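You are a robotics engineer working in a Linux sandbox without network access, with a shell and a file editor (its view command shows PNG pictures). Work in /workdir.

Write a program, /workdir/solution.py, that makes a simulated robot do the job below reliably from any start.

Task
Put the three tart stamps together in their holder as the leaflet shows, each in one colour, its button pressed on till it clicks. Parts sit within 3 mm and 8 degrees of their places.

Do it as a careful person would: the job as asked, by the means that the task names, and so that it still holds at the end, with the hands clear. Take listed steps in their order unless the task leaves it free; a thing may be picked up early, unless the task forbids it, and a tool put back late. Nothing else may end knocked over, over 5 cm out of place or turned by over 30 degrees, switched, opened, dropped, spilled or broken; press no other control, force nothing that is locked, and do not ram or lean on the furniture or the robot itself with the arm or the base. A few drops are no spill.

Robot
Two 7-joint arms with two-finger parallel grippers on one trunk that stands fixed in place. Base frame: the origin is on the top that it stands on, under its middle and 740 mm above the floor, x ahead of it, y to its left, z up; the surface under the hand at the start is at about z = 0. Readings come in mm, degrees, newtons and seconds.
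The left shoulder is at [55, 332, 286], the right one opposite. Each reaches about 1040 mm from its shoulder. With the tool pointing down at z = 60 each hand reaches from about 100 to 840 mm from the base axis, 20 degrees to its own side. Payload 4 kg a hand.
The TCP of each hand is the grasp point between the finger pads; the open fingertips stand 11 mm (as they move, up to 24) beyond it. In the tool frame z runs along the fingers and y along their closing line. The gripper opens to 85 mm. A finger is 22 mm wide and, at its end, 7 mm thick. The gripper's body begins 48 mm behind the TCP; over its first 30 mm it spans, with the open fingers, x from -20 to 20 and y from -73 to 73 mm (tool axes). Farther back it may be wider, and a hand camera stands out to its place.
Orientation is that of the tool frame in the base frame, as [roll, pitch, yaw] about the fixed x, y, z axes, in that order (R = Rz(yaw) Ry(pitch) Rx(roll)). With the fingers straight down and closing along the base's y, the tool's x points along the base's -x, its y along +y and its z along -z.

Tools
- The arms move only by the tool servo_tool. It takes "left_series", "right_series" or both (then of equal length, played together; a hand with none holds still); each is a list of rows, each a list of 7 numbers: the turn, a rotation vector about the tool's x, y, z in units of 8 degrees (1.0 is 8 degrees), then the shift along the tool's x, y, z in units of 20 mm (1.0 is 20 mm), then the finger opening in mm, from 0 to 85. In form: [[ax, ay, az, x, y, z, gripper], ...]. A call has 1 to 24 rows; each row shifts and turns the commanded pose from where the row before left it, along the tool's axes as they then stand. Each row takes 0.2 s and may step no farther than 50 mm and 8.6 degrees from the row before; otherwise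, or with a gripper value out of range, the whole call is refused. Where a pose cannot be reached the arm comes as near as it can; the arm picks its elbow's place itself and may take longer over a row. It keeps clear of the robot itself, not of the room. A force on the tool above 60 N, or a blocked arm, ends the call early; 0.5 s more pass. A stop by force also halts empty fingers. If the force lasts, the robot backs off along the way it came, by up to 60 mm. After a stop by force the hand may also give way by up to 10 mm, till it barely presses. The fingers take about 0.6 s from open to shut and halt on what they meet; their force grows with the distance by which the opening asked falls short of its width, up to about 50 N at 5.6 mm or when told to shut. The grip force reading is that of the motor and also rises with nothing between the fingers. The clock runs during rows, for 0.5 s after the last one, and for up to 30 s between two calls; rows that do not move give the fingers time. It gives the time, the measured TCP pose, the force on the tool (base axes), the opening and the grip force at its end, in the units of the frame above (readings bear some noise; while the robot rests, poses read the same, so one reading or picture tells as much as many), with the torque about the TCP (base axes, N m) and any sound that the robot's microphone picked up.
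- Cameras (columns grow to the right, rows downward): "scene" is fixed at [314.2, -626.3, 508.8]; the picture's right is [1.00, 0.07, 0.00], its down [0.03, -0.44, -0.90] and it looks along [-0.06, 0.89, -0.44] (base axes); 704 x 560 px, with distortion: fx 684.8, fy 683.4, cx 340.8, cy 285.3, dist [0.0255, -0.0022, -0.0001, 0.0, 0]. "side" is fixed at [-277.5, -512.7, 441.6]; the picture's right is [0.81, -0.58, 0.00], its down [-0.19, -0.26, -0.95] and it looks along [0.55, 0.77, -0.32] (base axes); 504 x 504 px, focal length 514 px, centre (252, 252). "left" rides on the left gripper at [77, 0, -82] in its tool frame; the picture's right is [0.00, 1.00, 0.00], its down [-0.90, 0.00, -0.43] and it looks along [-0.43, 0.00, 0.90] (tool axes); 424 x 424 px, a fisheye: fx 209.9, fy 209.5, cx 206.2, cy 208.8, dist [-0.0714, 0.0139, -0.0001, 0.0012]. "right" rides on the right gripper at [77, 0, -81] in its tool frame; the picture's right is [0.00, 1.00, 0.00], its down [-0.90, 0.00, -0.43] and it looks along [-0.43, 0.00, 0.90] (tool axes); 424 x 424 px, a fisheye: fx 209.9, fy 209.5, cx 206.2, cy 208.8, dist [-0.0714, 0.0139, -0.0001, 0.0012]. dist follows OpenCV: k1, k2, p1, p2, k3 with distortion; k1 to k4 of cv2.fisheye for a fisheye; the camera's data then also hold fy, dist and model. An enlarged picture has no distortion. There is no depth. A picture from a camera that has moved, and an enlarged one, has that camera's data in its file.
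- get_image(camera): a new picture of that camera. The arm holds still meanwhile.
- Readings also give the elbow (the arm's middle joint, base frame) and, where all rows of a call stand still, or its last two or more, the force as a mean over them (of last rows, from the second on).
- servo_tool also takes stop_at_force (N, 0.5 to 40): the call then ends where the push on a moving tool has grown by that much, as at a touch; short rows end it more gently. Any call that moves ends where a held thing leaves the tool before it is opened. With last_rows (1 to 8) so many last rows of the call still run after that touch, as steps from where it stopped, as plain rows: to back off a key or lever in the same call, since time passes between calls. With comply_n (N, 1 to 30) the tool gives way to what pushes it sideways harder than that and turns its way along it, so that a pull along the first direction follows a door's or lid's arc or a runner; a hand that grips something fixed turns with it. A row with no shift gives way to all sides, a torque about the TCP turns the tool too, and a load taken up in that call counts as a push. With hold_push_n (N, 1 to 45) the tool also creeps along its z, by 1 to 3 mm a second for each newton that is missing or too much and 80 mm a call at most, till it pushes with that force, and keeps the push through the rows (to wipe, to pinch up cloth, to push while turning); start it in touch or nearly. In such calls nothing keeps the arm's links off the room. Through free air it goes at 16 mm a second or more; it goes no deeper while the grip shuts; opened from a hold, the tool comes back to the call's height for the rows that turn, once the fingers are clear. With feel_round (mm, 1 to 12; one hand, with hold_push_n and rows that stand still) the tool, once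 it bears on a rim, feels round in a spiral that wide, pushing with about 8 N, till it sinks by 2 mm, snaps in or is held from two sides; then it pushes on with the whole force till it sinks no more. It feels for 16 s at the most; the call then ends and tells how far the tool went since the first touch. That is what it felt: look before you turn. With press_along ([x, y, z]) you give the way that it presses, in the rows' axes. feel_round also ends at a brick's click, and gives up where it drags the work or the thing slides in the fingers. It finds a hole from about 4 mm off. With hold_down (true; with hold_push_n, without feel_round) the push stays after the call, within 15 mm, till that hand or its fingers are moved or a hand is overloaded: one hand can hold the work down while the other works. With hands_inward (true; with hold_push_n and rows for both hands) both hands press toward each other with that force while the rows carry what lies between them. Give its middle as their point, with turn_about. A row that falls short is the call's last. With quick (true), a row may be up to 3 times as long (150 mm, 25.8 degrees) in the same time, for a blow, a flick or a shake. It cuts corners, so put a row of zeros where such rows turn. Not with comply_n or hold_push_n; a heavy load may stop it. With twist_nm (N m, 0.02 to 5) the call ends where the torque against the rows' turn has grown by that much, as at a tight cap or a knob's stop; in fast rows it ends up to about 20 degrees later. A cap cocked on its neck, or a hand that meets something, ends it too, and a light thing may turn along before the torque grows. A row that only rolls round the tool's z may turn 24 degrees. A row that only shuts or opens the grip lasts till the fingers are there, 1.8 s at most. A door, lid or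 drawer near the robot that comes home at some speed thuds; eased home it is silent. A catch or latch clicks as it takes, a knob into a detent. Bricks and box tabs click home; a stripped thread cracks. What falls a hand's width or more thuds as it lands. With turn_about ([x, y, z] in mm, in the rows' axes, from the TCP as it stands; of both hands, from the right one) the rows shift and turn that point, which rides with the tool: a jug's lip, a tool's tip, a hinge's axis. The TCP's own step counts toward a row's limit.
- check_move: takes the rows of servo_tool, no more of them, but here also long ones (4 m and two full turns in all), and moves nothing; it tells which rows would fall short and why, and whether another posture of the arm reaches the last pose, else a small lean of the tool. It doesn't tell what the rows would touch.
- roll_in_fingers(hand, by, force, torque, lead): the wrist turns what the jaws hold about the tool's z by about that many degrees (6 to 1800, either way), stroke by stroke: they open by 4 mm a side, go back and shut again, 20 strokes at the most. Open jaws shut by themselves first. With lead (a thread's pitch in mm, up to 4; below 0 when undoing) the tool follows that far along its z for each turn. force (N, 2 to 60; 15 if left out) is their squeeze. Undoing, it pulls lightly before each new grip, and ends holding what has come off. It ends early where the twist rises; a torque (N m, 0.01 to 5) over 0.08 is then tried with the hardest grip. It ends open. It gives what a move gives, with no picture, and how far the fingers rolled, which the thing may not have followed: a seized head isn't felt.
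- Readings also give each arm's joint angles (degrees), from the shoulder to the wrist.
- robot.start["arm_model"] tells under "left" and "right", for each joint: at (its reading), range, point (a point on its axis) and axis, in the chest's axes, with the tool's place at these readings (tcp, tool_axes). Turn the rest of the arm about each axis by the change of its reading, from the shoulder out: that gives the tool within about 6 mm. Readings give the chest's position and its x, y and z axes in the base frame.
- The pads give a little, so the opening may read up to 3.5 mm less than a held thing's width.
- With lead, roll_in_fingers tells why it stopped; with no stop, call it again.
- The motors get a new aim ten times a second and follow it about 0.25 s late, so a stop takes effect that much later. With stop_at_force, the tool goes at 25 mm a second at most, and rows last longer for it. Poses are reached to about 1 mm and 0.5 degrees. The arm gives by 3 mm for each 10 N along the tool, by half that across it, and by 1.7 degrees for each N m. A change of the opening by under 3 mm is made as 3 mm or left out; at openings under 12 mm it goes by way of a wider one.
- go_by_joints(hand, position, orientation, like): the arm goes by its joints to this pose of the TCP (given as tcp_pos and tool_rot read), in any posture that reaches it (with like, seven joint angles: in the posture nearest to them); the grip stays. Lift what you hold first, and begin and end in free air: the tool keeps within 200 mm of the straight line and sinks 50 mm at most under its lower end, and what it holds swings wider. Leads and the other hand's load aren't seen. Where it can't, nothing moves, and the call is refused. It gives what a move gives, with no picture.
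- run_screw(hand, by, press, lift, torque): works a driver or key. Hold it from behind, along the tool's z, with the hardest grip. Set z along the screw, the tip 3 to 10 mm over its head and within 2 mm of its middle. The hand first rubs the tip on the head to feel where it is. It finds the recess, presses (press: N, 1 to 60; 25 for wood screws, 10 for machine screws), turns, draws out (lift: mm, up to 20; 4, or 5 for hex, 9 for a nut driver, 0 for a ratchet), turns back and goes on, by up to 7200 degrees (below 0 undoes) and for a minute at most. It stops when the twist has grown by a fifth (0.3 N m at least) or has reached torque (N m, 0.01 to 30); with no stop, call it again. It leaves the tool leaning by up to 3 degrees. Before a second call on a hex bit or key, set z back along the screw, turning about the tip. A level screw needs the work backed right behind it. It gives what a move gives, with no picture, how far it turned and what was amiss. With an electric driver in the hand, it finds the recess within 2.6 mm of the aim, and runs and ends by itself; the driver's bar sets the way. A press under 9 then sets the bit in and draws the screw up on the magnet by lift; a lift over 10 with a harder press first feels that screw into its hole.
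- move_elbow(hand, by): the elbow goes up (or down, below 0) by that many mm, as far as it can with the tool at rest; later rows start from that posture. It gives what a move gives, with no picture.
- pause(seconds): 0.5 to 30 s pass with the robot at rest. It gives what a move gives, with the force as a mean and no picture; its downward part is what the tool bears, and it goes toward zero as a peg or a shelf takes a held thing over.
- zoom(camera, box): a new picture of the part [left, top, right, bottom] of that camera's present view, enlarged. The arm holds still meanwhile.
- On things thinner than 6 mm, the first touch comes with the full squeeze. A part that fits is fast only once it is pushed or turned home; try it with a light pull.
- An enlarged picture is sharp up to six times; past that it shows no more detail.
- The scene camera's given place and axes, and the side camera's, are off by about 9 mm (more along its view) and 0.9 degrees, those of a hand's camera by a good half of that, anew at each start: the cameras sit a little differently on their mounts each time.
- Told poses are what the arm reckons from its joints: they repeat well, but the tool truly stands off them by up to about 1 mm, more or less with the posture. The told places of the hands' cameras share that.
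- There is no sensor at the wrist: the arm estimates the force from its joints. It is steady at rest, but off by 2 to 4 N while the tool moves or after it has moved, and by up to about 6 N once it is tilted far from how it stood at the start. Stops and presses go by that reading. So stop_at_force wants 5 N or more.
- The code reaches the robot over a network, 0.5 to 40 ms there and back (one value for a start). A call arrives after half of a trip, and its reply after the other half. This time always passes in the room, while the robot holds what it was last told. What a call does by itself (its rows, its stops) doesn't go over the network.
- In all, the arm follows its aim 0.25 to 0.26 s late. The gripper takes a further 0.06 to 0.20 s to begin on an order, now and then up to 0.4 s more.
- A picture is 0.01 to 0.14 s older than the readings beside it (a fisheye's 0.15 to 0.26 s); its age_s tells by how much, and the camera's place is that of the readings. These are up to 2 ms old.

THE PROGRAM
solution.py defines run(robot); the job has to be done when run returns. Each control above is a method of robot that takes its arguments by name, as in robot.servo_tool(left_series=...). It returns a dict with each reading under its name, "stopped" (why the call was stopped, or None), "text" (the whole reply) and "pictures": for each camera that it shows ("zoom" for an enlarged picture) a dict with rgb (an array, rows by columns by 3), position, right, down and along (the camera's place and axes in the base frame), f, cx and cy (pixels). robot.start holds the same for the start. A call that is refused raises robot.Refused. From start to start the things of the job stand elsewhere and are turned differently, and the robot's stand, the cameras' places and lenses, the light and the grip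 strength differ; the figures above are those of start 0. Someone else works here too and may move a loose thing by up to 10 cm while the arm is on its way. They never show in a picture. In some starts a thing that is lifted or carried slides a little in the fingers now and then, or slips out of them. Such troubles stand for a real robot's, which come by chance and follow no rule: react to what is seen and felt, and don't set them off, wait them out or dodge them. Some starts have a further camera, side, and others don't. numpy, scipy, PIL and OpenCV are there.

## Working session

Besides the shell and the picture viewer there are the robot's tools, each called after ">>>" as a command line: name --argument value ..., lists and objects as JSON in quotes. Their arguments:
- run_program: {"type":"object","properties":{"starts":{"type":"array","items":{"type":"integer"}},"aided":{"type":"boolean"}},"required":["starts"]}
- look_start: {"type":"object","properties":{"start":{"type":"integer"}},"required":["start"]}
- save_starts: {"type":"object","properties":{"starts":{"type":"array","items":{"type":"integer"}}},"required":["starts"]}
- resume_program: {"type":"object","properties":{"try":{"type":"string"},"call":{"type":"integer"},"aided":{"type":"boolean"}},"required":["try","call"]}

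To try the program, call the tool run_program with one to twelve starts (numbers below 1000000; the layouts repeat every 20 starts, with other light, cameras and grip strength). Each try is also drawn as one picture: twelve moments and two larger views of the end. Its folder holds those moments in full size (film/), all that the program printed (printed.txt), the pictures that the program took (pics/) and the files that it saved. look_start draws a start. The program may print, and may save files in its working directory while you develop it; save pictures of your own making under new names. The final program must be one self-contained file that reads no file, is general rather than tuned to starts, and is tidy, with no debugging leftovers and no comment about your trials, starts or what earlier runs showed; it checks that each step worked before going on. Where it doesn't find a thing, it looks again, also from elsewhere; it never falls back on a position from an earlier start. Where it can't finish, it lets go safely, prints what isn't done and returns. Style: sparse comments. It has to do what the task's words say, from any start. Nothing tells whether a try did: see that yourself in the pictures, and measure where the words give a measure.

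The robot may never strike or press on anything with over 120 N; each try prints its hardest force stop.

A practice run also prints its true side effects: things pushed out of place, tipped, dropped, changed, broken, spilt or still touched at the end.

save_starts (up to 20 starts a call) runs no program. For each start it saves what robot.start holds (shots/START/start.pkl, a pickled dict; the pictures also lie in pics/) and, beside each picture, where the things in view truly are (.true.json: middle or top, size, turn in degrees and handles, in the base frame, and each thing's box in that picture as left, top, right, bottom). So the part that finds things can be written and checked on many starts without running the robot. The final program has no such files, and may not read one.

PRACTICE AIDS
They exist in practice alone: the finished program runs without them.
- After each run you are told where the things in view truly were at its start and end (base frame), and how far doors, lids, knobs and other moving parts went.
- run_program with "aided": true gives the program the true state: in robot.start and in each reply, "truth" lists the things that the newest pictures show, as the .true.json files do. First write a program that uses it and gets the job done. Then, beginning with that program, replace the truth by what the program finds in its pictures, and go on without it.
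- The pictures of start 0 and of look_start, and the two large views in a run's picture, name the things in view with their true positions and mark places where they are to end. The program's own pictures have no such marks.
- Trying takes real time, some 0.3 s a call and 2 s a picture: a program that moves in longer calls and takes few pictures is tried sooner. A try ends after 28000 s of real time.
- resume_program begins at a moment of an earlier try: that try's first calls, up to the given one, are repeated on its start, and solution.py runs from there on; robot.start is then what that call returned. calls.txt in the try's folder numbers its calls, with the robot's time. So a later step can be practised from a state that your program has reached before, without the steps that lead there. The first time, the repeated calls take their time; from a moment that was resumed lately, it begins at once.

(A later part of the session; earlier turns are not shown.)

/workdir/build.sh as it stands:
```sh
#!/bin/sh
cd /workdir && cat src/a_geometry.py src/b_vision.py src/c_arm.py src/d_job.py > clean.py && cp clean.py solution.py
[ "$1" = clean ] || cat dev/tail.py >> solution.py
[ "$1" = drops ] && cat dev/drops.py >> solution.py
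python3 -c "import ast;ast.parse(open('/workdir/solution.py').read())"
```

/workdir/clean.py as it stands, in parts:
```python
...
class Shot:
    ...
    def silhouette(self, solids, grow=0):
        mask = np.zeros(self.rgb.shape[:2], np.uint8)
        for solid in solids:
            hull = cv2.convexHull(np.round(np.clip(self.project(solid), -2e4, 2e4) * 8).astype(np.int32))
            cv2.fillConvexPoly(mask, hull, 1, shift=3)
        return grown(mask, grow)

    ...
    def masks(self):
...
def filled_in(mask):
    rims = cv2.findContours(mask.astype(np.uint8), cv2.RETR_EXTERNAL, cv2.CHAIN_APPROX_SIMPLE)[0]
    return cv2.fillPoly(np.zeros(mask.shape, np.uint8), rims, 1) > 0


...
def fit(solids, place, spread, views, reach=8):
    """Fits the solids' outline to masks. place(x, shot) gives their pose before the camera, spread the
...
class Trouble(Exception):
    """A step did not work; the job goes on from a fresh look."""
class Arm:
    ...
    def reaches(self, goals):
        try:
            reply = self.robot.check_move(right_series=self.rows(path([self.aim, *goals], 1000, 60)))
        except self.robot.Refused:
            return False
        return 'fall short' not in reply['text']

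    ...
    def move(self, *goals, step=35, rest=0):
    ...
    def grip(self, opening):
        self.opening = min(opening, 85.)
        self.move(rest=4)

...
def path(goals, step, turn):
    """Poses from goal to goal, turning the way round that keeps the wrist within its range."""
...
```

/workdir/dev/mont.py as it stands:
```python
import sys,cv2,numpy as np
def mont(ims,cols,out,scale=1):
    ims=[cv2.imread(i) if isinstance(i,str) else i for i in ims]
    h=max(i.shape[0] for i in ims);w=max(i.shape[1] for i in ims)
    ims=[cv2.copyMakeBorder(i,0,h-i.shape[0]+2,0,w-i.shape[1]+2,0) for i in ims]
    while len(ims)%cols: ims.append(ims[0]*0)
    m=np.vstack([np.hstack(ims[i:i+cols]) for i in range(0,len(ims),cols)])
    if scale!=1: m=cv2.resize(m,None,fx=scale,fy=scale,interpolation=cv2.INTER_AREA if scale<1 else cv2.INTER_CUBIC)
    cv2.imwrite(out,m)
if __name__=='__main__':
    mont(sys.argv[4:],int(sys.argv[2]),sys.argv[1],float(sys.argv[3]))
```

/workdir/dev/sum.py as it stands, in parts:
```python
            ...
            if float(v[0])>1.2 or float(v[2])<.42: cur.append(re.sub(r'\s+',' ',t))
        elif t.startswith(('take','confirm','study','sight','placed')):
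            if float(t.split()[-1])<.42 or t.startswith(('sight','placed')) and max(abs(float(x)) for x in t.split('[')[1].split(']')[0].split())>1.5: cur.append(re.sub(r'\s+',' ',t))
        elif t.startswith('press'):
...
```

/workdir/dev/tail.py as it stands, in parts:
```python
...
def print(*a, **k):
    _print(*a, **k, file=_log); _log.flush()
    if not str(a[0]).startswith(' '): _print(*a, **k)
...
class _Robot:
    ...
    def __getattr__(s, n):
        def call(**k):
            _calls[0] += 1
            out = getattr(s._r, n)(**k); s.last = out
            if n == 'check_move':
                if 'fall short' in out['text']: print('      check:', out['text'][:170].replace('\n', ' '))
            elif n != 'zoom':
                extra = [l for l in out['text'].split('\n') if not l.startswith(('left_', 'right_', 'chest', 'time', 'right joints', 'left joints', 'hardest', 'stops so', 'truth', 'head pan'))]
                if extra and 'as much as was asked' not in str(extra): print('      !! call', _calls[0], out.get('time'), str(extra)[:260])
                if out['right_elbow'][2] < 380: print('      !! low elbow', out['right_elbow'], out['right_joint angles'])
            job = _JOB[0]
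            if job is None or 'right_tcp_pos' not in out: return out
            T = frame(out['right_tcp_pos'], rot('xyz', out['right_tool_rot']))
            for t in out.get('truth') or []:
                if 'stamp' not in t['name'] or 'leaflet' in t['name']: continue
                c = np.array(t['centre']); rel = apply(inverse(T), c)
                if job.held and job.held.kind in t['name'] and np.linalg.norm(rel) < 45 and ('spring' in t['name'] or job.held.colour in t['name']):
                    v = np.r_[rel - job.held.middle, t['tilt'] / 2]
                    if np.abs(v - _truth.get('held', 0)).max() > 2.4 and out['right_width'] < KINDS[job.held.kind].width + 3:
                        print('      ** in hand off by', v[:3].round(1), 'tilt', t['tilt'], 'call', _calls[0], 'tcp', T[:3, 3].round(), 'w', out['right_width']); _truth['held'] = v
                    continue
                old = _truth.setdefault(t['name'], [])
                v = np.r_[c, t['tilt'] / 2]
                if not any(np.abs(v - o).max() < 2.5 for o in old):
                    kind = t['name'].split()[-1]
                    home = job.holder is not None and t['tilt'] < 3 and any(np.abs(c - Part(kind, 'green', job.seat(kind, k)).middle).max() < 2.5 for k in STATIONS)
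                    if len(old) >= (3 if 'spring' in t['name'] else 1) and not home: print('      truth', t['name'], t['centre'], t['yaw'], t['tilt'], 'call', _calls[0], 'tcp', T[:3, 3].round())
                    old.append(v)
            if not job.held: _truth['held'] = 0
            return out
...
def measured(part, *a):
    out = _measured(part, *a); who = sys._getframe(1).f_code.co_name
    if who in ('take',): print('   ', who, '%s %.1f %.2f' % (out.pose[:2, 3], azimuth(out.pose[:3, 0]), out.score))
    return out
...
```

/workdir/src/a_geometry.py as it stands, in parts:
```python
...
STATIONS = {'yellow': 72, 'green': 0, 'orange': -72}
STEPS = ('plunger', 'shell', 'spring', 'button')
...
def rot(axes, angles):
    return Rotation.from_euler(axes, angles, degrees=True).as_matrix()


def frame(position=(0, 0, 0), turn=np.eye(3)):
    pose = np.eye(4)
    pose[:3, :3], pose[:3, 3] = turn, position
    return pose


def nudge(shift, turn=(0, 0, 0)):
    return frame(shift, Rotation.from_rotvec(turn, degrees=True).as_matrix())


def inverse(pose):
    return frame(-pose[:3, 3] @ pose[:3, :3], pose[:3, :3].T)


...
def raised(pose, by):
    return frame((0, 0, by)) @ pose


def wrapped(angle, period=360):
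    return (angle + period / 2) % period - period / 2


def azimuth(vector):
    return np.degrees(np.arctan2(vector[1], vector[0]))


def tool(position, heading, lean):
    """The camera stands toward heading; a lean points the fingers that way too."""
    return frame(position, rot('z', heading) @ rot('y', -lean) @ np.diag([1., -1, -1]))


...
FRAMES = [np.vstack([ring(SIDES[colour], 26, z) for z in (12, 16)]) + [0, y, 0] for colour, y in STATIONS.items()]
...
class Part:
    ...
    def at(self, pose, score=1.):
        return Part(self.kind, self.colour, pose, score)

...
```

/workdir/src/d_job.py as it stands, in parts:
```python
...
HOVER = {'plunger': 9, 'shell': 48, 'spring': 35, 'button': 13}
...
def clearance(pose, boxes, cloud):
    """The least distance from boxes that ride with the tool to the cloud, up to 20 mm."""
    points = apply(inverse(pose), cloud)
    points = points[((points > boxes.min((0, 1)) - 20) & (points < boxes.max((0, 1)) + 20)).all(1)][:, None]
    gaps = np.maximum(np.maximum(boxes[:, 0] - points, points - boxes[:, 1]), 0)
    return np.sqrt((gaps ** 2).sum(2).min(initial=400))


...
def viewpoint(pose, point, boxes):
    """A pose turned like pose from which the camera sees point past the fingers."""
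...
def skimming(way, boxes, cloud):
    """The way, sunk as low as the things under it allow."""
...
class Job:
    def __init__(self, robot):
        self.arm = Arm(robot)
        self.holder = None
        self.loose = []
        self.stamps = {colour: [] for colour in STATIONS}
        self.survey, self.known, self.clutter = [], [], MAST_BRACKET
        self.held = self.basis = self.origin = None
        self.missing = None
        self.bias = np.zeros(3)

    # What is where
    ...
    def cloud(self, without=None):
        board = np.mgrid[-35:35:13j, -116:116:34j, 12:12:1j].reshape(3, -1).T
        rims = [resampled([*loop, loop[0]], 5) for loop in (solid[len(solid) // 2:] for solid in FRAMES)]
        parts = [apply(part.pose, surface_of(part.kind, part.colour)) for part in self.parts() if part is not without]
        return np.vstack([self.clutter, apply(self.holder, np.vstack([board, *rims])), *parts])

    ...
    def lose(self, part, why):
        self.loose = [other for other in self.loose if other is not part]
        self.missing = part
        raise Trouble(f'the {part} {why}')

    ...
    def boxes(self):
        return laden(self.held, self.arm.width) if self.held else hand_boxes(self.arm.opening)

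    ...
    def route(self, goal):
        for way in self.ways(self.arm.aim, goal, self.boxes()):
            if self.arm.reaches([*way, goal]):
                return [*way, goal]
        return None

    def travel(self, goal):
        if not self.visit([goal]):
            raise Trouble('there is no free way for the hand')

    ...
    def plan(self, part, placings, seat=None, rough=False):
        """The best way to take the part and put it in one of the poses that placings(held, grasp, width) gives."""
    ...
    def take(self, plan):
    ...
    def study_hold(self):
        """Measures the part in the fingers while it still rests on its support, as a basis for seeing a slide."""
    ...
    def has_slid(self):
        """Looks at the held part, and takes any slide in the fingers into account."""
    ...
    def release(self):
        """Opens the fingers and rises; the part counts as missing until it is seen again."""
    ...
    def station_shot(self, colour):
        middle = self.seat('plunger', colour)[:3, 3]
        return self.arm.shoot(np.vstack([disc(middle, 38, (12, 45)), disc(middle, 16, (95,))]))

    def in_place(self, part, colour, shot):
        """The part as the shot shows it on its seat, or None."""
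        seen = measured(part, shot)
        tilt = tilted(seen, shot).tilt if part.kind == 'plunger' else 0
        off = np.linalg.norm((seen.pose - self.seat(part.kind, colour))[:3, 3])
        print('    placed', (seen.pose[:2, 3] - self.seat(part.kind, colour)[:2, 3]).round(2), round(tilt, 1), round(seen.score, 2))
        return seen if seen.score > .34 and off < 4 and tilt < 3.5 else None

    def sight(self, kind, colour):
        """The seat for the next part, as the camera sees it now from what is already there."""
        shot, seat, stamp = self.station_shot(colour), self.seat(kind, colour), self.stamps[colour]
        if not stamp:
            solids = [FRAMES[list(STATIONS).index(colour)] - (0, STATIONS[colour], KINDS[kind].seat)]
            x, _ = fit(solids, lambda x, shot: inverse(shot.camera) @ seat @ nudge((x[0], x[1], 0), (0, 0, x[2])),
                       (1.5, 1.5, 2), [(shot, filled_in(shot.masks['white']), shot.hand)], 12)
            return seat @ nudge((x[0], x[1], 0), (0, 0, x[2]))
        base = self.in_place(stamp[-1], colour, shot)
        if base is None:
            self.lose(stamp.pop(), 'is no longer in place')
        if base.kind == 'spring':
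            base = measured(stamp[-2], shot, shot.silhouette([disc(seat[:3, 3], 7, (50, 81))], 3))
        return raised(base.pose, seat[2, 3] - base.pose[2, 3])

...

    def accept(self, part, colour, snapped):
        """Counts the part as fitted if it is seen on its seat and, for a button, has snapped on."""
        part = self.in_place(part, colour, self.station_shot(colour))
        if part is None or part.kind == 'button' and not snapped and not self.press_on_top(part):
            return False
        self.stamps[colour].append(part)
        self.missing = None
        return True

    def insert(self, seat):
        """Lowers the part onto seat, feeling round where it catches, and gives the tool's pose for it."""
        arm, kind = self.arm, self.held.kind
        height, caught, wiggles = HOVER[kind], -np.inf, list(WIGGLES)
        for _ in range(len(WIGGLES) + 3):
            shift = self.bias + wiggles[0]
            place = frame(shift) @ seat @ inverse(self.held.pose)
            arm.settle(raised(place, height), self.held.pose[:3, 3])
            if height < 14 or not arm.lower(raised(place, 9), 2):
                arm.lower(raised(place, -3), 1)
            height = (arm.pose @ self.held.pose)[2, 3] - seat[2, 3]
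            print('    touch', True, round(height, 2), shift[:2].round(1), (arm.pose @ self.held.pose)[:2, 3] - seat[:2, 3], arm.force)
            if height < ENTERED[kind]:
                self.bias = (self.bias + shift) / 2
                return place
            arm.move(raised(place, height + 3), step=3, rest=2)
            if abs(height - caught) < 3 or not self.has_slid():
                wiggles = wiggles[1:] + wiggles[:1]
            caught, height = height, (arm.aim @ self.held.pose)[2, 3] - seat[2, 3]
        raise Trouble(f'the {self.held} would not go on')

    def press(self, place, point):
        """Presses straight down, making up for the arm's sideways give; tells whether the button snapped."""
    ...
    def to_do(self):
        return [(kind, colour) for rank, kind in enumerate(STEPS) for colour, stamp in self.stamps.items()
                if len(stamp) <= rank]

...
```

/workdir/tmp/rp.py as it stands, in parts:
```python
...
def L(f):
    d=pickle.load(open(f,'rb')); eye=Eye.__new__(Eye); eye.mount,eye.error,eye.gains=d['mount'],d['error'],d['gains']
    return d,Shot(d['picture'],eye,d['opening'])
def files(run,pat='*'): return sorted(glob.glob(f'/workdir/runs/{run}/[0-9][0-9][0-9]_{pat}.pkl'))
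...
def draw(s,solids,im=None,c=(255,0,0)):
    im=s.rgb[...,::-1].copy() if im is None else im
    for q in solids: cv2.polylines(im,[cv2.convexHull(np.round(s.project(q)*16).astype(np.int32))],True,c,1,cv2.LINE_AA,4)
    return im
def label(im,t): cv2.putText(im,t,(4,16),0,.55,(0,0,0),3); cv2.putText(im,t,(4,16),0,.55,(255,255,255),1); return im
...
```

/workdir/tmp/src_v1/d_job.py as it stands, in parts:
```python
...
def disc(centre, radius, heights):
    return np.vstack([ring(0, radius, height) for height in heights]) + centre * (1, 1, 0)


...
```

```bash
cd /workdir && python3 dev/sum.py '016*' && sed -n 1,40p runs/016_start40/log.txt | cut -c1-170
```

```text
# 016_start40
   obu c438 s81 seat h30>30 l0>0 z 28 | t8.1 | t8.1 | t8.1 | t8.0 | t8.0 | t8.2 | t6.6 | t8.1 | t8.1 | t0.9 | snap 21.4 N | All three stamps are put together.
   ok ypl:t0.9 gpl:t0.2 opl:t0.0 ysh:t0.3 gsh:t0.3 osh:t1.3 ssp:t0.1 ssp:t22.3,t22.6,t-0.1 ssp:t-0.8 ybu:t0.9,26.2N gbu:t5.7,t7.0,t0.2,26.8N
# 016_start58
   gpl c67 s19 seat h120>117 l30>30 z 55 | ** in hand off by [-1. 2.6 -1.4] tilt 0 call 86 tcp [152. 333. 180.] w 8.0 | t0.0
   opl c105 s25 seat h75>125 l30>30 z 55 | ** in hand off by [-0.9 2.5 0.2] tilt 0 call 124 tcp [335. 399. 90.] w 8.0 | ** in hand off by [-3.4 1.3 0.8] tilt 0 call 132 tcp [302. 62. 69.] w 8.0 | t1.9 | placed [-2.33 -0.65] 0.2 0.54
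   ysh c140 s31 seat h75>76 l10>10 z 29 | ** in hand off by [-0.7 2.7 -0.3] tilt 0 call 160 tcp [298. 209. 103.] w 42.9 | t0.3
   gsh c175 s37 seat h72>91 l0>0 z 29 | ** in hand off by [-1.2 2.5 0.4] tilt 0 call 196 tcp [298. 141. 93.] w 43.2 | t0.1
   osh c208 s43 seat h162>91 l-10>-10 z 29 | placed [-1.58 -0.06] 1.0 0.57 | ** in hand off by [-3.1 0.1 0.7] tilt 0 call 227 tcp [445. 103. 58.] w 43.2 | t-0.3 | placed [-1.61 -0.27] 0 0.68
   ssp c243 s49 seat h30>31 l10>10 z 29 | t22.7 | t22.3 | t22.7 | t22.7 | t22.5 | t22.6 | t22.2 | t22.6 | t23.1 | t22.6 | t23.0 | t23.1 | t-0.1
   ybu c401 s68 seat h90>90 l0>0 z 28 | ** in hand off by [-2.6 2.7 -0. ] tilt 0 call 417 tcp [353. -13. 56.] w 27.5 | t0.5 | snap 22.1 N | truth yellow stamp button [300.0, 211.0, 83.0] 82.0 0 call 430 tcp [298. 211. 99.]
   gbu c437 s74 seat h15>16 l10>10 z 28 | take [226.21 195.81] 1.7 0.41 | study [ 0.57 1. -0.54] 0.39 | t1.5 | snap 19.1 N
   obu c473 s80 seat h0>1 l0>0 z 28 | t1.4 | snap 26.6 N | All three stamps are put together.
   ok ypl:t0.2 ssp:t-1.1 ssp:t-0.2
  holder [249.93 139.36] 0.0 eye [ 2.46 -2.01 -9.71] [-0.06  0.58  0.13]
  stock [('steel spring', [81.0, 61.0], 0.84), ('steel spring', [419.0, 255.0], 0.91), ('steel spring', [114.0, 133.0], 0.92), ('green shell', [330.0, -62.0], 0.93), ('gr
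  == yellow plunger call 35 shot 13 at [225.81 303.85  34.5 ] seat heading 45 -> 45 lean 10 -> 10 z 57
    confirm [225.3 302.5  34.5] 0.3 0.62
    take [225.3  302.71] 0.3 0.62
    settle [ 0.54 -0.14 -0.18] call 50
    study [-0.02  0.72  0.09] 0.56
    hold [-0.27 -0.06  0.43] 0.53 0.6 0.65
    settle [0.36 0.59 0.  ] call 60
    touch True 0.9 [0. 0.] [0.56 0.69] [-2.2 -1.   1.4]
    placed [ 0.06 -0.2 ] 0.2 0.63
  == green plunger call 69 shot 19 at [318.95 390.12  34.5 ] seat heading 105 -> 118 lean 30 -> 30 z 55
    confirm [318.88 388.37  34.5 ] 77.7 0.58
    take [318.86 388.22] 77.6 0.50
    settle [ 0.17  0.23 -0.16] call 84
    study [-0.53  0.52 -0.66] 0.52
    hold [ 0.25  0.05 -0.37] 0.45 0.61 0.56
    settle [ 0.58 -0.17 -0.29] call 94
    touch True 0.21 [0. 0.] [ 0.46 -0.03] [-0.7 -1.7  1.5]
    placed [-0.33 -0.67] 0.6 0.45
  == orange plunger call 103 shot 25 at [326.24 109.43  34.5 ] seat heading 45 -> 18 lean 0 -> 0 z 57
    confirm [325.5 108.   34.5] 25.8 0.66
    take [325.64 108.28] 26.1 0.62
    settle [0.02 0.07 0.2 ] call 118
    study [-0.12  0.61 -0.61] 0.59
    hold [ 0.38 -0.01 -0.49] 0.6 0.6 0.63
    settle [ 0.09 -0.02  0.  ] call 125
    touch True 0.0 [0. 0.] [-0.01  0.18] [-0.5 -1.7  1. ]
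    placed [-0.62 -0.14] 0.4 0.58
  == yellow shell call 134 shot 31 at [151.17  52.05  17.  ] seat heading 30 -> 30 lean 0 -> 0 z 29
    placed [-0.1  -0.24] 0.3 0.57
    confirm [150.72  50.93  17.  ] -0.2 0.70
    take [150.53  51.12] -0.7 0.67
    settle [0.17 0.23 0.6 ] call 146
    study [-0.27  0.69 -1.1 ] 0.6
    hold [ 0.08  0.06 -0.17] 0.25 0.68 0.6
    settle [ 0.23 -0.41  0.4 ] call 156
    touch True 0.3 [0. 0.] [0.58 0.36] [-0.8 -2.6  4.9]
    placed [ 0.43 -0.47] 0 0.68
  == green shell call 166 shot 37 at [330.12 -61.63  17.  ] seat heading 88 -> 90 lean 0 -> 0 z 29
```

```bash
cd /workdir && grep -A38 "== steel spring call 243" runs/016_start58/log.txt | cut -c1-150; grep -A34 "== orange button" runs/016_start40/log.txt | cut -c1-150
```

```text
  == steel spring call 243 shot 49 at [273.62 322.07  10.7 ] seat heading 30 -> 31 lean 10 -> 10 z 29
    placed [-0.25 -0.93] 0 0.82
    confirm [272.71 322.49  10.7 ] -0.4 0.81
    take [274.43 322.79] -0.2 0.61
    settle [0.61 0.1  0.05] call 258
    study [ 0.46  0.57 -0.04] 0.61
    hold [-0.19 -0.07  0.29] 0.3 0.79 0.72
    settle [-0.06 -0.06  0.1 ] call 268
    touch True 22.7 [0. 0.] [ 0.97 -0.05] [0.3 0.6 0.7]
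    hold [-0.21 -0.09  0.33] 0.34 0.79 0.75
    settle [ 0.84 -0.26 -0.1 ] call 275
    touch True 22.31 [1.2 0. ] [1.77 0.18] [ 0.5 -0.3  0.5]
    settle [-0.13 -0.08  0.  ] call 280
    touch True 22.72 [-0.6 -1. ] [ 0.29 -0.25] [ 0.5 -0.2  0.9]
    settle [0.37 0.04 0.19] call 286
    touch True 22.72 [-0.6  1. ] [0.57 0.81] [0.8 0.6 1.5]
    settle [ 0.27 -0.15  0.3 ] call 290
    touch True 22.53 [ 0.6 -1. ] [ 1.08 -0.4 ] [0.  0.6 2. ]
    settle [-0.25 -0.15 -0.32] call 293
    touch True 22.63 [-1.2 -0. ] [0.03 0.51] [-0.5  0.3  1.8]
    settle [-0.27  0.19 -0.14] call 296
    touch True 22.21 [0.6 1. ] [1.01 1.29] [0.  0.4 1.3]
    settle [0.08 0.29 0.2 ] call 299
    touch True 22.62 [ 1.7 -1. ] [ 2.05 -0.67] [-0.6  0.9  1.5]
    settle [ 0.58 -1.    0.28] call 305
    touch True 23.11 [-1.7 -1. ] [-0.25 -0.78] [-1.1  0.4  2.6]
    settle [ 0.31 -0.11  0.19] call 310
    touch True 22.61 [-0.  2.] [0.61 2.99] [-0.3  0.1  1.8]
    settle [ 0.03 -0.15  0.7 ] call 314
    touch True 23.02 [ 0. -2.] [ 0.87 -1.01] [-0.1  0.4  2.4]
    settle [0.48 0.43 0.38] call 320
    touch True 23.12 [-1.7  1. ] [-0.81  1.48] [-0.1 -0.3  2.2]
    settle [-0.18 -0.14 -0.61] call 323
    touch True -0.09 [1.7 1. ] [1.83 1.69] [-0.6  0.   7.3]
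    placed [0.2  0.82] 0 0.83
  == steel spring call 333 shot 56 at [442.08 -51.11  10.7 ] seat heading -15 -> 8 lean 20 -> 20 z 30
    placed [-0.09 -0.44] 0 0.7
    confirm [438.95 -45.28  10.7 ] -1.7 0.83
    take [439.66 -45.21] -1.8 0.54
  == orange button call 438 shot 81 at [334.13  53.7   10.25] seat heading 30 -> 30 lean 0 -> 0 z 28
    placed [-1.   -0.54] 0 0.81
    confirm [334.19  52.71  10.25] -1.0 0.78
    take [334.06  52.64] -1.5 0.63
    settle [-0.25 -0.15  0.38] call 450
    study [ 0.12  0.95 -1.29] 0.47
    hold [-0.23 -0.03  0.34] 0.36 0.74 0.68
    settle [-0.04 -0.33  0.3 ] call 457
    touch True 8.1 [-0.6 -1. ] [-0.64 -1.27] [ 0.1 -3.   0.4]
    hold [-0.19 -0.14  0.28] 0.28 0.74 0.69
    settle [ 0.36 -0.03 -0.6 ] call 464
    touch True 8.1 [ 0.6 -1. ] [ 0.86 -0.77] [-0.5 -1.9  0.8]
    settle [ 0.06 -0.19 -0.6 ] call 470
    touch True 8.1 [-1.2 -2.1] [-0.84 -1.97] [-0.2 -2.3  0.4]
    settle [-0.64 -0.57 -0.8 ] call 476
    touch True 8.0 [-1.2 -0. ] [-1.44 -0.17] [ 0.5 -1.2  1.6]
    settle [ 0.06 -0.09  0.2 ] call 481
    touch True 8.0 [ 0.  -2.1] [ 0.26 -1.57] [-0.8 -1.8  1.4]
    settle [ 0.26 -0.23 -0.6 ] call 484
    touch True 8.2 [-1.8 -1. ] [-1.34 -0.97] [-0.9 -2.1  1.3]
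    settle [ 0.16 -0.17 -0.5 ] call 490
    touch True 6.61 [ 0. -0.] [0.06 0.74] [-0.9 -2.2  0.7]
    settle [-0.47 -0.32 -0.1 ] call 496
    touch True 8.11 [ 1.1 -2. ] [ 1.16 -1.76] [ 0.1 -2.   0.6]
    settle [ 0.19 -0.22 -0.  ] call 499
    touch True 8.11 [-2.3 -2. ] [-2.44 -1.55] [ 0.1 -2.1 -0.5]
    settle [-0.74 -0.61 -0.1 ] call 505
    touch True 0.91 [-0.6  1. ] [-0.84  1.65] [ 0.7 -1.2  4.9]
      press [0.2 1.  0.7] [ 0.9 -1.5 10.6] False
      press [0.7 0.9 0.7] [-0.2 -1.6 17. ] False
      !! call 509 630.5 ['heard: snap']
      press [ 0.6  0.9 -0.4] [-0.1 -3.4 21.4] True
    placed [-1.09 -0.12] 0 0.58
All three stamps are put together.
real s 616 calls 519 shots 88
```

```bash
cd /workdir && cat > tmp/t14.py <<'E'
from rp import *
ims=[]
for run,lo,hi in (('016_start58',49,55),('016_start40',81,87)):
    for f in files(run)[lo:hi]:
        d,s=L(f); sol=[q for v in d['stamps'].values() for p in v for q in Part(*p).placed]
        im=draw(s,sol)
        if d['held']: h=Part(*d['held']); im=draw(s,h.at(s.tool@h.pose).placed,im,(0,0,255))
        ims.append(label(im,os.path.basename(f)[:-4]))
mont(ims,4,'/workdir/tmp/a.png',.9)
E
cd tmp && python3 t14.py
```

```text
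(no output)
```

View /workdir/tmp/a.png

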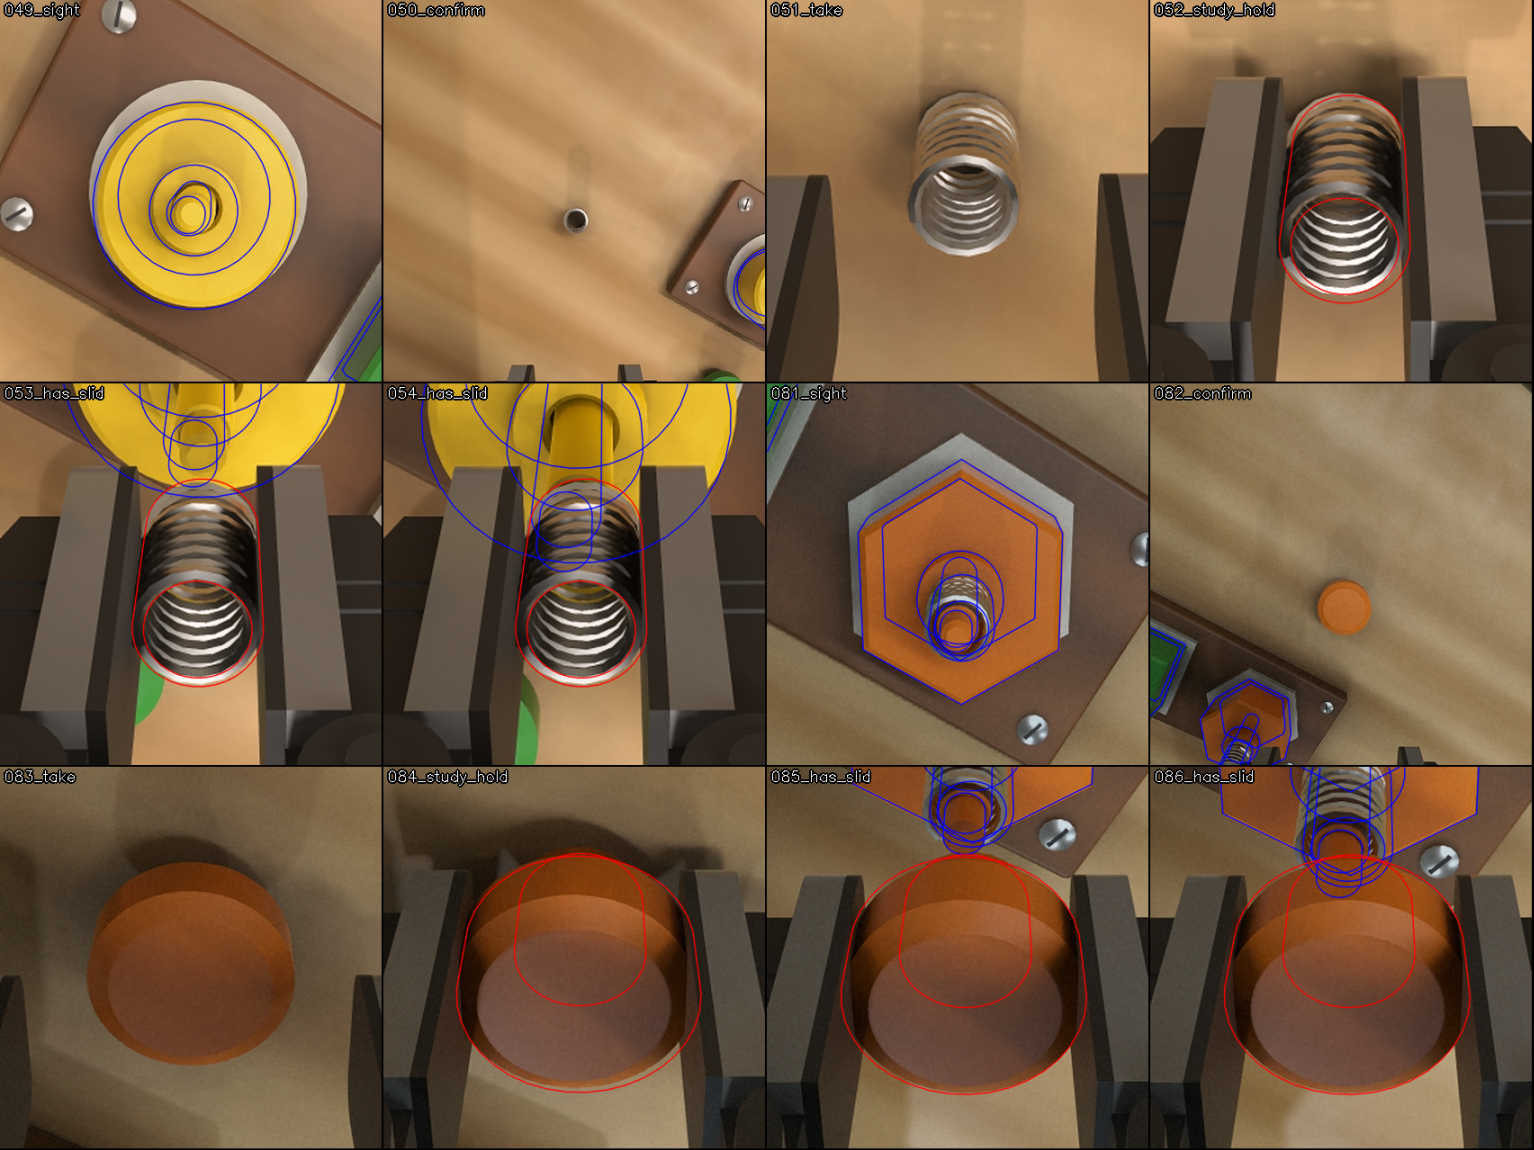

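```bash
cd /workdir && python3 - <<'E'
import re
p='src/d_job.py'; s=open(p).read()
a=s.index("    def sight(self, kind, colour):"); b=s.index("    def accept(self, part, colour, snapped):")
s=s[:a]+'''    def sight(self, seat, colour, shot):
        """The seat, moved to where the shot shows the frame or the part that lies in it."""
        stamp = self.stamps[colour]
        above = [disc(seat[:3, 3], 7, (50, 81))] if len(stamp) > 2 else []
        above += self.held.at(shot.tool @ self.held.pose).placed if self.held else []
        hidden = shot.hand | shot.silhouette(above, 5)
        if stamp:
            base = measured(stamp[:2][-1], shot, hidden)
            pose, clear = raised(base.pose, seat[2, 3] - base.pose[2, 3]), base.score > .34
        else:
            pose = self.seat('plunger', colour)
            solids = [FRAMES[list(STATIONS).index(colour)] - (0, STATIONS[colour], pose[2, 3])]
            x, score = fit(solids, lambda x, shot: inverse(shot.camera) @ pose @ nudge((x[0], x[1], 0), (0, 0, x[2])),
                           (1.5, 1.5, 2), [(shot, filled_in(shot.masks['white']), hidden)], 12)
            pose, clear = pose @ nudge((x[0], x[1], 0), (0, 0, x[2])), score > .6
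        print('    sight', (pose - seat)[:2, 3].round(2), round(wrapped(azimuth(pose[:3, 0]) - azimuth(seat[:3, 0]), 30), 1), round(base.score if stamp else score, 2))
        return pose if clear and np.linalg.norm((pose - seat)[:3, 3]) < 4 else seat

    def facing(self, seat, place):
        """The seat, turned as its shape allows to suit the tool at place."""
        yaw, sides = azimuth((inverse(seat) @ place @ self.held.pose)[:3, 0]), self.held.sides
        return seat @ frame(turn=rot('z', yaw - wrapped(yaw, 360 / sides) if sides else yaw))

    def fit_part(self, plan, colour):
        arm, kind, stamp = self.arm, plan.part.kind, self.stamps[colour]
        seat = self.seat(kind, colour)
        arm.opening = plan.width + 14
        self.travel(viewpoint(plan.place, seat[:3, 3], self.boxes()))
        shot = self.station_shot(colour)
        if stamp and not self.in_place(stamp[-1], colour, shot):
            self.lose(stamp.pop(), 'is no longer in place')
        seat = self.sight(seat, colour, shot)
        self.take(plan)
        self.study_hold()
        self.carry(raised(self.facing(seat, plan.place) @ inverse(self.held.pose), HOVER[kind] + 10))
        self.has_slid()
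        seat = self.facing(self.sight(seat, colour, self.station_shot(colour)), arm.aim)
        arm.snapped = False
        place = self.insert(seat)
        snapped = kind == 'button' and self.press(place, self.held.pose[:3, 3])
        self.release()
        self.travel(viewpoint(arm.aim, seat[:3, 3], self.boxes()))
        if not self.accept(self.missing.at(seat), colour, snapped):
            raise Trouble(f'the {plan.part} is not on its seat')

'''+s[b:]
s=s.replace("            shift = self.bias + wiggles[0]\n            place = frame(shift) @ seat","            place = frame(wiggles[0]) @ seat")
s=s.replace("round(height, 2), shift[:2].round(1)","round(height, 2), wiggles[0][:2].round(1)")
s=s.replace("                self.bias = (self.bias + shift) / 2\n","").replace("        self.bias = np.zeros(3)\n","")
open(p,'w').write(s)
E
cat > dev/drops.py <<'E'

# ---- forced drops ----
_carry = Job.carry; _done = set(); _rng = [None]
MODE, KINDS_DROPPED = 'topple', STEPS
def carry(job, goal):
    arm = job.arm
    if _rng[0] is None: _rng[0] = np.random.default_rng(int(abs(arm.eye.error[0, 3]) * 1e4))
    rng, step = _rng[0], job.to_do()[0]
    if sys._getframe(1).f_code.co_name != 'fit_part' or step in _done or step[0] not in KINDS_DROPPED: return _carry(job, goal)
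    _done.add(step)
    way = skimming(job.route(goal)[:-1], job.boxes(), job.cloud()) + [goal]
    mode = MODE if MODE != 'mixed' else rng.choice(['topple', 'route', 'end'])
    n = {'topple': int(len(way) * rng.uniform(.05, .5)), 'route': int(len(way) * rng.uniform(.3, 1)), 'end': len(way) - rng.integers(0, 4)}[mode]
    arm.move(way[0], step=10); arm.move(*way[1:max(n, 1)], step=20)
    if mode == 'topple':
        for t in rng.permutation([-40, 40, 30, -30]):
            pose = raised(arm.aim, 45) @ nudge((0, 0, 0), (0, t, 0))
            if arm.reaches([pose]) and clearance(pose, job.boxes(), job.cloud()) > 8: arm.move(raised(arm.aim, 45), pose); break
    print('  ## DROP', job.held, mode, (arm.pose @ job.held.pose)[:3, 3].round())
    arm.opening = arm.width + 12
    try: arm.move(rest=2)
    except Trouble: pass
    arm.grip(0)
    raise Trouble('forced drop')
Job.carry = carry
E
python3 - <<'E'
p='/workdir/dev/sum.py'; s=open(p).read()
s=s.replace("""elif t.startswith(('take','confirm','study','sight','placed')):
            if float(t.split()[-1])<.42 or t.startswith(('sight','placed')) and max(abs(float(x)) for x in t.split('[')[1].split(']')[0].split())>1.5:""","""elif t.startswith(('take','confirm','study','sight','placed')):
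            if float(t.split()[-1])<.38 or t.startswith(('sight','placed')) and max(abs(float(x)) for x in t.split('[')[1].split(']')[0].split())>2.2:""")
open(p,'w').write(s)
p='/workdir/dev/tail.py'; s=open(p).read()
s=s.replace("_truth.get('held', 0)).max() > 2.4","_truth.get('held', 0)).max() > 3.5")
open(p,'w').write(s)
E
./build.sh
```

```text
(no output)
```

>>> run_program --starts '[58,47]' --aided true

```text
start 58: the program ran to its end; ended at 568 s after 476 calls; force stops 0; side effects: none; picture: runs/017_start58/film.png
truly, at the start (base frame, mm): yellow stamp plunger middle [388.0, 283.0, 34.0], turned -157.0 degrees; yellow stamp shell middle [153.0, 239.0, 17.0], turned -157.0 degrees; stamp spring middle [275.0, 323.0, 11.0], turned 137.0 degrees; green stamp plunger middle [151.0, 339.0, 34.0], turned 94.0 degrees; green stamp shell middle [161.0, 108.0, 17.0], turned -18.0 degrees; stamp spring middle [441.0, -46.0, 11.0], turned -8.0 degrees; orange stamp plunger middle [339.0, 406.0, 34.0], turned -140.0 degrees; orange stamp shell middle [450.0, 101.0, 17.0], turned 40.0 degrees; stamp spring middle [377.0, -83.0, 11.0], turned 12.0 degrees; yellow stamp button middle [355.0, -14.0, 10.0], turned 82.0 degrees; green stamp button middle [227.0, 196.0, 10.0], turned 59.0 degrees; orange stamp button middle [381.0, 125.0, 10.0], turned -166.0 degrees; tart stamp leaflet middle [609.0, 112.0, 133.0], turned -89.0 degrees; brass thumb nut middle [370.0, -147.0, 9.0], turned -90.0 degrees; bearing block middle [280.0, -154.0, 15.0], turned -90.0 degrees; brass thumb nut middle [370.0, -205.0, 9.0], turned -90.0 degrees
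truly, at the end (base frame, mm): yellow stamp plunger middle [300.0, 211.0, 46.0], turned -158.0 degrees; yellow stamp shell middle [300.0, 212.0, 33.0], turned -152.0 degrees; stamp spring middle [301.0, 211.0, 61.0], turned 137.0 degrees; green stamp plunger middle [300.0, 139.0, 46.0], turned 90.0 degrees; green stamp shell middle [300.0, 139.0, 33.0], turned 0.0 degrees; stamp spring middle [300.0, 139.0, 61.0], turned 13.0 degrees; orange stamp plunger middle [301.0, 68.0, 46.0], turned -90.0 degrees; orange stamp shell middle [301.0, 67.0, 33.0], turned -31.0 degrees; stamp spring middle [301.0, 67.0, 61.0], turned -7.0 degrees; yellow stamp button middle [300.0, 211.0, 83.0], turned 83.0 degrees; green stamp button middle [300.0, 139.0, 83.0], turned 59.0 degrees; orange stamp button middle [301.0, 68.0, 83.0], turned -165.0 degrees; bearing block middle [280.0, -154.0, 15.0], turned -90.0 degrees; brass thumb nut middle [370.0, -147.0, 9.0], turned -90.0 degrees; bearing block middle [280.0, -206.0, 15.0], turned -90.0 degrees; brass thumb nut middle [370.0, -205.0, 9.0], turned -90.0 degrees
All three stamps are put together.
real s 536 calls 476 shots 99

start 47: the program ran to its end; ended at 529 s after 451 calls; force stops 0; side effects: none; picture: runs/017_start47/film.png
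truly, at the start (base frame, mm): yellow stamp plunger middle [212.0, 185.0, 34.0], turned 86.0 degrees; yellow stamp shell middle [383.0, 128.0, 17.0], turned 1.0 degrees; stamp spring middle [158.0, 312.0, 11.0], turned -135.0 degrees; green stamp plunger middle [312.0, 314.0, 34.0], turned 106.0 degrees; green stamp shell middle [382.0, -46.0, 17.0], turned 21.0 degrees; stamp spring middle [161.0, 194.0, 11.0], turned -12.0 degrees; orange stamp plunger middle [382.0, 246.0, 34.0], turned -61.0 degrees; orange stamp shell middle [387.0, 58.0, 17.0], turned -38.0 degrees; stamp spring middle [447.0, 67.0, 11.0], turned -100.0 degrees; yellow stamp button middle [215.0, 105.0, 10.0], turned 28.0 degrees; green stamp button middle [117.0, 130.0, 10.0], turned -102.0 degrees; orange stamp button middle [117.0, -21.0, 10.0], turned 100.0 degrees; tart stamp leaflet middle [614.0, 215.0, 133.0], turned -90.0 degrees; brass thumb nut middle [370.0, -147.0, 9.0], turned -90.0 degrees; bearing block middle [280.0, -154.0, 15.0], turned -90.0 degrees; brass thumb nut middle [370.0, -205.0, 9.0], turned -90.0 degrees
truly, at the end (base frame, mm): yellow stamp plunger middle [299.0, 211.0, 46.0], turned 88.0 degrees; yellow stamp shell middle [300.0, 211.0, 33.0], turned 2.0 degrees; stamp spring middle [300.0, 68.0, 61.0], turned -176.0 degrees; green stamp plunger middle [300.0, 139.0, 46.0], turned 90.0 degrees; green stamp shell middle [300.0, 140.0, 33.0], turned 0.0 degrees; stamp spring middle [299.0, 212.0, 61.0], turned -12.0 degrees; orange stamp plunger middle [300.0, 68.0, 46.0], turned -90.0 degrees; orange stamp shell middle [300.0, 68.0, 33.0], turned 30.0 degrees; stamp spring middle [300.0, 139.0, 61.0], turned -80.0 degrees; yellow stamp button middle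 [299.0, 211.0, 83.0], turned 27.0 degrees; green stamp button middle [300.0, 139.0, 83.0], turned -102.0 degrees; orange stamp button middle [300.0, 68.0, 83.0], turned 100.0 degrees; bearing block middle [280.0, -154.0, 15.0], turned -90.0 degrees; brass thumb nut middle [370.0, -147.0, 9.0], turned -90.0 degrees; bearing block middle [280.0, -206.0, 15.0], turned -90.0 degrees; brass thumb nut middle [370.0, -205.0, 9.0], turned -90.0 degrees
All three stamps are put together.
real s 506 calls 451 shots 98
```

```bash
cd /workdir && python3 dev/sum.py '017*'; grep -h "sight" runs/017_start58/log.txt | paste - - | cut -c1-150;  grep -h "sight" runs/017_start47/log.txt | paste - - | cut -c1-150
```

```text
# 017_start47
   ssp c234 s55 seat h120>120 l10>10 z 29 | hold [-1.41 -0.05 3.53] 4.52 0.65 0.63 | ** in hand off by [ 0.7 0.2 -4.3] tilt 7 call 256 tcp [303. 206. 117.] w 13.2 | t18.7 | t4.5
   ssp c273 s63 seat h0>21 l20>20 z 30 | hold [ 2.2 -0.08 -3.25] 3.25 0.61 0.69 | t3.7
   obu c415 s91 seat h0>-1 l-20>-20 z 29 | t1.1 | snap 25.5 N | All three stamps are put together.
   ok ypl:t-0.1 gpl:t-0.2 opl:t0.1 ysh:t-0.2 gsh:t0.2 osh:t0.2 ssp:t0.1 ybu:t1.1,30.7N gbu:t1.1,23.8N
# 017_start58
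   ypl c35 s13 seat h60>61 l10>10 z 57 | t-0.3 | truth yellow stamp plunger [300.0, 211.0, 46.0] -156.0 0 call 61 tcp [297. 209. 68.]
   gpl c69 s20 seat h120>117 l30>30 z 55 | t0.2 | truth green stamp plunger [301.0, 140.0, 46.0] 90.0 0 call 96 tcp [302. 134. 68.]
   ysh c143 s34 seat h75>76 l0>0 z 29 | t0.3 | truth yellow stamp shell [300.0, 211.0, 33.0] -152.0 0 call 172 tcp [298. 211. 46.]
   ssp c245 s55 seat h75>76 l10>10 z 29 | t-0.1 | truth stamp spring [300.0, 210.0, 61.0] 138.0 0 call 272 tcp [298. 208. 80.]
   ssp c279 s62 seat h-15>6 l20>20 z 30 | t22.3 | t-0.3 | truth stamp spring [301.0, 139.0, 61.0] 13.0 0 call 313 tcp [294. 137. 80.]
   ybu c353 s77 seat h105>106 l0>0 z 28 | t0.6 | snap 20.5 N | truth yellow stamp button [300.0, 211.0, 83.0] 83.0 0 call 384 tcp [299. 211. 99.]
   obu c429 s91 seat h0>0 l0>0 z 28 | hold [-1.24 0.18 1.17] 1.52 0.51 0.61 | t5.8 | t0.3 | snap 20.6 N | All three stamps are put together.
   ok opl:t1.5 gsh:t-0.2 osh:t0.0 ssp:t-0.3 gbu:t0.3,20.5N
    sight [0.02 0.47] 0.3 1.0	    sight [ 0.42 -0.05] -0.6 1.0
    sight [-0.77  0.73] 0.0 1.0	    sight [0.45 0.81] -0.0 0.89
    sight [-1.7   0.52] 0.2 1.0	    sight [0.46 1.02] -0.2 1.0
    sight [ 0.19 -0.13] -0.6 0.57	    sight [0.24 0.09] 1.2 0.58
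    sight [-0.1   0.24] 0.1 0.6	    sight [-0.53  0.66] -0.3 0.57
    sight [-0.83  0.93] -0.5 0.57	    sight [-0.24  0.09] -0.0 0.69
    sight [-0.23 -0.28] 0.0 0.84	    sight [0.66 0.1 ] -0.5 0.74
    sight [-0.07 -0.33] -0.2 0.75	    sight [ 0.18 -0.42] -0.1 0.71
    sight [-0.15 -0.53] -0.6 0.61	    sight [ 0.16 -0.12] -0.0 0.64
    sight [ 0.82 -0.59] 0.2 0.76	    sight [0.21 0.83] 0.7 0.76
    sight [ 0.07 -0.62] -0.0 0.73	    sight [ 0.21 -0.06] -0.1 0.65
    sight [-0.32 -0.47] -0.6 0.77	    sight [ 0.22 -0.14] 0.0 0.63
    sight [-0.15  0.23] -0.0 1.0	    sight [-0.17 -0.46] 0.4 1.0
    sight [-0.19  0.06] 0.0 1.0	    sight [0.19 0.18] 0.1 1.0
    sight [-0.32  0.01] -0.0 1.0	    sight [ 0.09 -0.02] -0.0 1.0
    sight [-0.37 -0.48] 0.2 0.54	    sight [0.44 0.59] 0.3 0.49
    sight [ 0.3  -0.06] 0.2 0.55	    sight [-0.56  0.5 ] 0.0 0.52
    sight [-0.27 -0.42] -0.5 0.59	    sight [-0.42  0.67] 0.5 0.52
    sight [ 0.54 -0.55] 2.6 0.77	    sight [-0.19  0.28] -0.3 0.71
    sight [ 0.22 -0.22] 0.2 0.71	    sight [ 0.32 -0.06] -0.0 0.69
    sight [-0.14  0.01] -0.1 0.69	    sight [0.01 0.28] 0.1 0.76
    sight [0.5  0.27] 2.6 0.77	    sight [ 0.32 -0.01] -0.7 0.72
    sight [-0.14 -0.72] 0.0 0.71	    sight [0.17 0.58] 0.0 0.57
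    sight [0.23 0.52] 0.0 0.65	    sight [-0.05 -0.12] -0.0 0.69
```

```bash
cd /workdir && ./build.sh drops
```

```text
(no output)
```

>>> run_program --starts '[45]' --aided true

```text
start 45: the program ran to its end; ended at 640 s after 496 calls; force stops 0; side effects: none; picture: runs/018_start45/film.png
truly, at the start (base frame, mm): yellow stamp plunger middle [413.0, 393.0, 34.0], turned -7.0 degrees; yellow stamp shell middle [527.0, -108.0, 17.0], turned -88.0 degrees; stamp spring middle [374.0, 210.0, 11.0], turned -160.0 degrees; green stamp plunger middle [172.0, 213.0, 34.0], turned -125.0 degrees; green stamp shell middle [196.0, 34.0, 17.0], turned -30.0 degrees; stamp spring middle [467.0, 94.0, 11.0], turned -80.0 degrees; orange stamp plunger middle [396.0, 322.0, 34.0], turned 23.0 degrees; orange stamp shell middle [386.0, -23.0, 17.0], turned -148.0 degrees; stamp spring middle [398.0, 50.0, 11.0], turned -106.0 degrees; yellow stamp button middle [439.0, 201.0, 10.0], turned -80.0 degrees; green stamp button middle [454.0, 330.0, 10.0], turned -77.0 degrees; orange stamp button middle [401.0, 148.0, 10.0], turned 86.0 degrees; tart stamp leaflet middle [614.0, 175.0, 133.0], turned -87.0 degrees; brass thumb nut middle [370.0, -147.0, 9.0], turned -90.0 degrees; bearing block middle [280.0, -154.0, 15.0], turned -90.0 degrees; brass thumb nut middle [370.0, -205.0, 9.0], turned -90.0 degrees
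truly, at the end (base frame, mm): yellow stamp plunger middle [301.0, 212.0, 46.0], turned 83.0 degrees; yellow stamp shell middle [527.0, -108.0, 17.0], turned -88.0 degrees; stamp spring middle [374.0, 205.0, 11.0], turned -156.0 degrees; green stamp plunger middle [300.0, 140.0, 46.0], turned -90.0 degrees; green stamp shell middle [196.0, 34.0, 17.0], turned -30.0 degrees; stamp spring middle [467.0, 94.0, 11.0], turned -80.0 degrees; orange stamp plunger middle [220.0, 320.0, 11.0], turned -8.0 degrees; orange stamp shell middle [386.0, -23.0, 17.0], turned -148.0 degrees; stamp spring middle [398.0, 50.0, 11.0], turned -106.0 degrees; yellow stamp button middle [439.0, 201.0, 10.0], turned -80.0 degrees; green stamp button middle [454.0, 330.0, 10.0], turned -77.0 degrees; orange stamp button middle [401.0, 148.0, 10.0], turned 86.0 degrees; bearing block middle [280.0, -154.0, 15.0], turned -90.0 degrees; brass thumb nut middle [370.0, -147.0, 9.0], turned -90.0 degrees; bearing block middle [280.0, -206.0, 15.0], turned -90.0 degrees; brass thumb nut middle [370.0, -205.0, 9.0], turned -90.0 degrees
Trouble: forced drop
Trouble: forced drop
Trouble: forced drop
Not done: plunger of the orange stamp, shell of the yellow stamp, shell of the green stamp, shell of the orange stamp, spring of the yellow stamp, spring of the green stamp, spring of the orange stamp, button of the yellow stamp, button of the green stamp, button of the orange stamp
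real s 516 calls 496 shots 103
```

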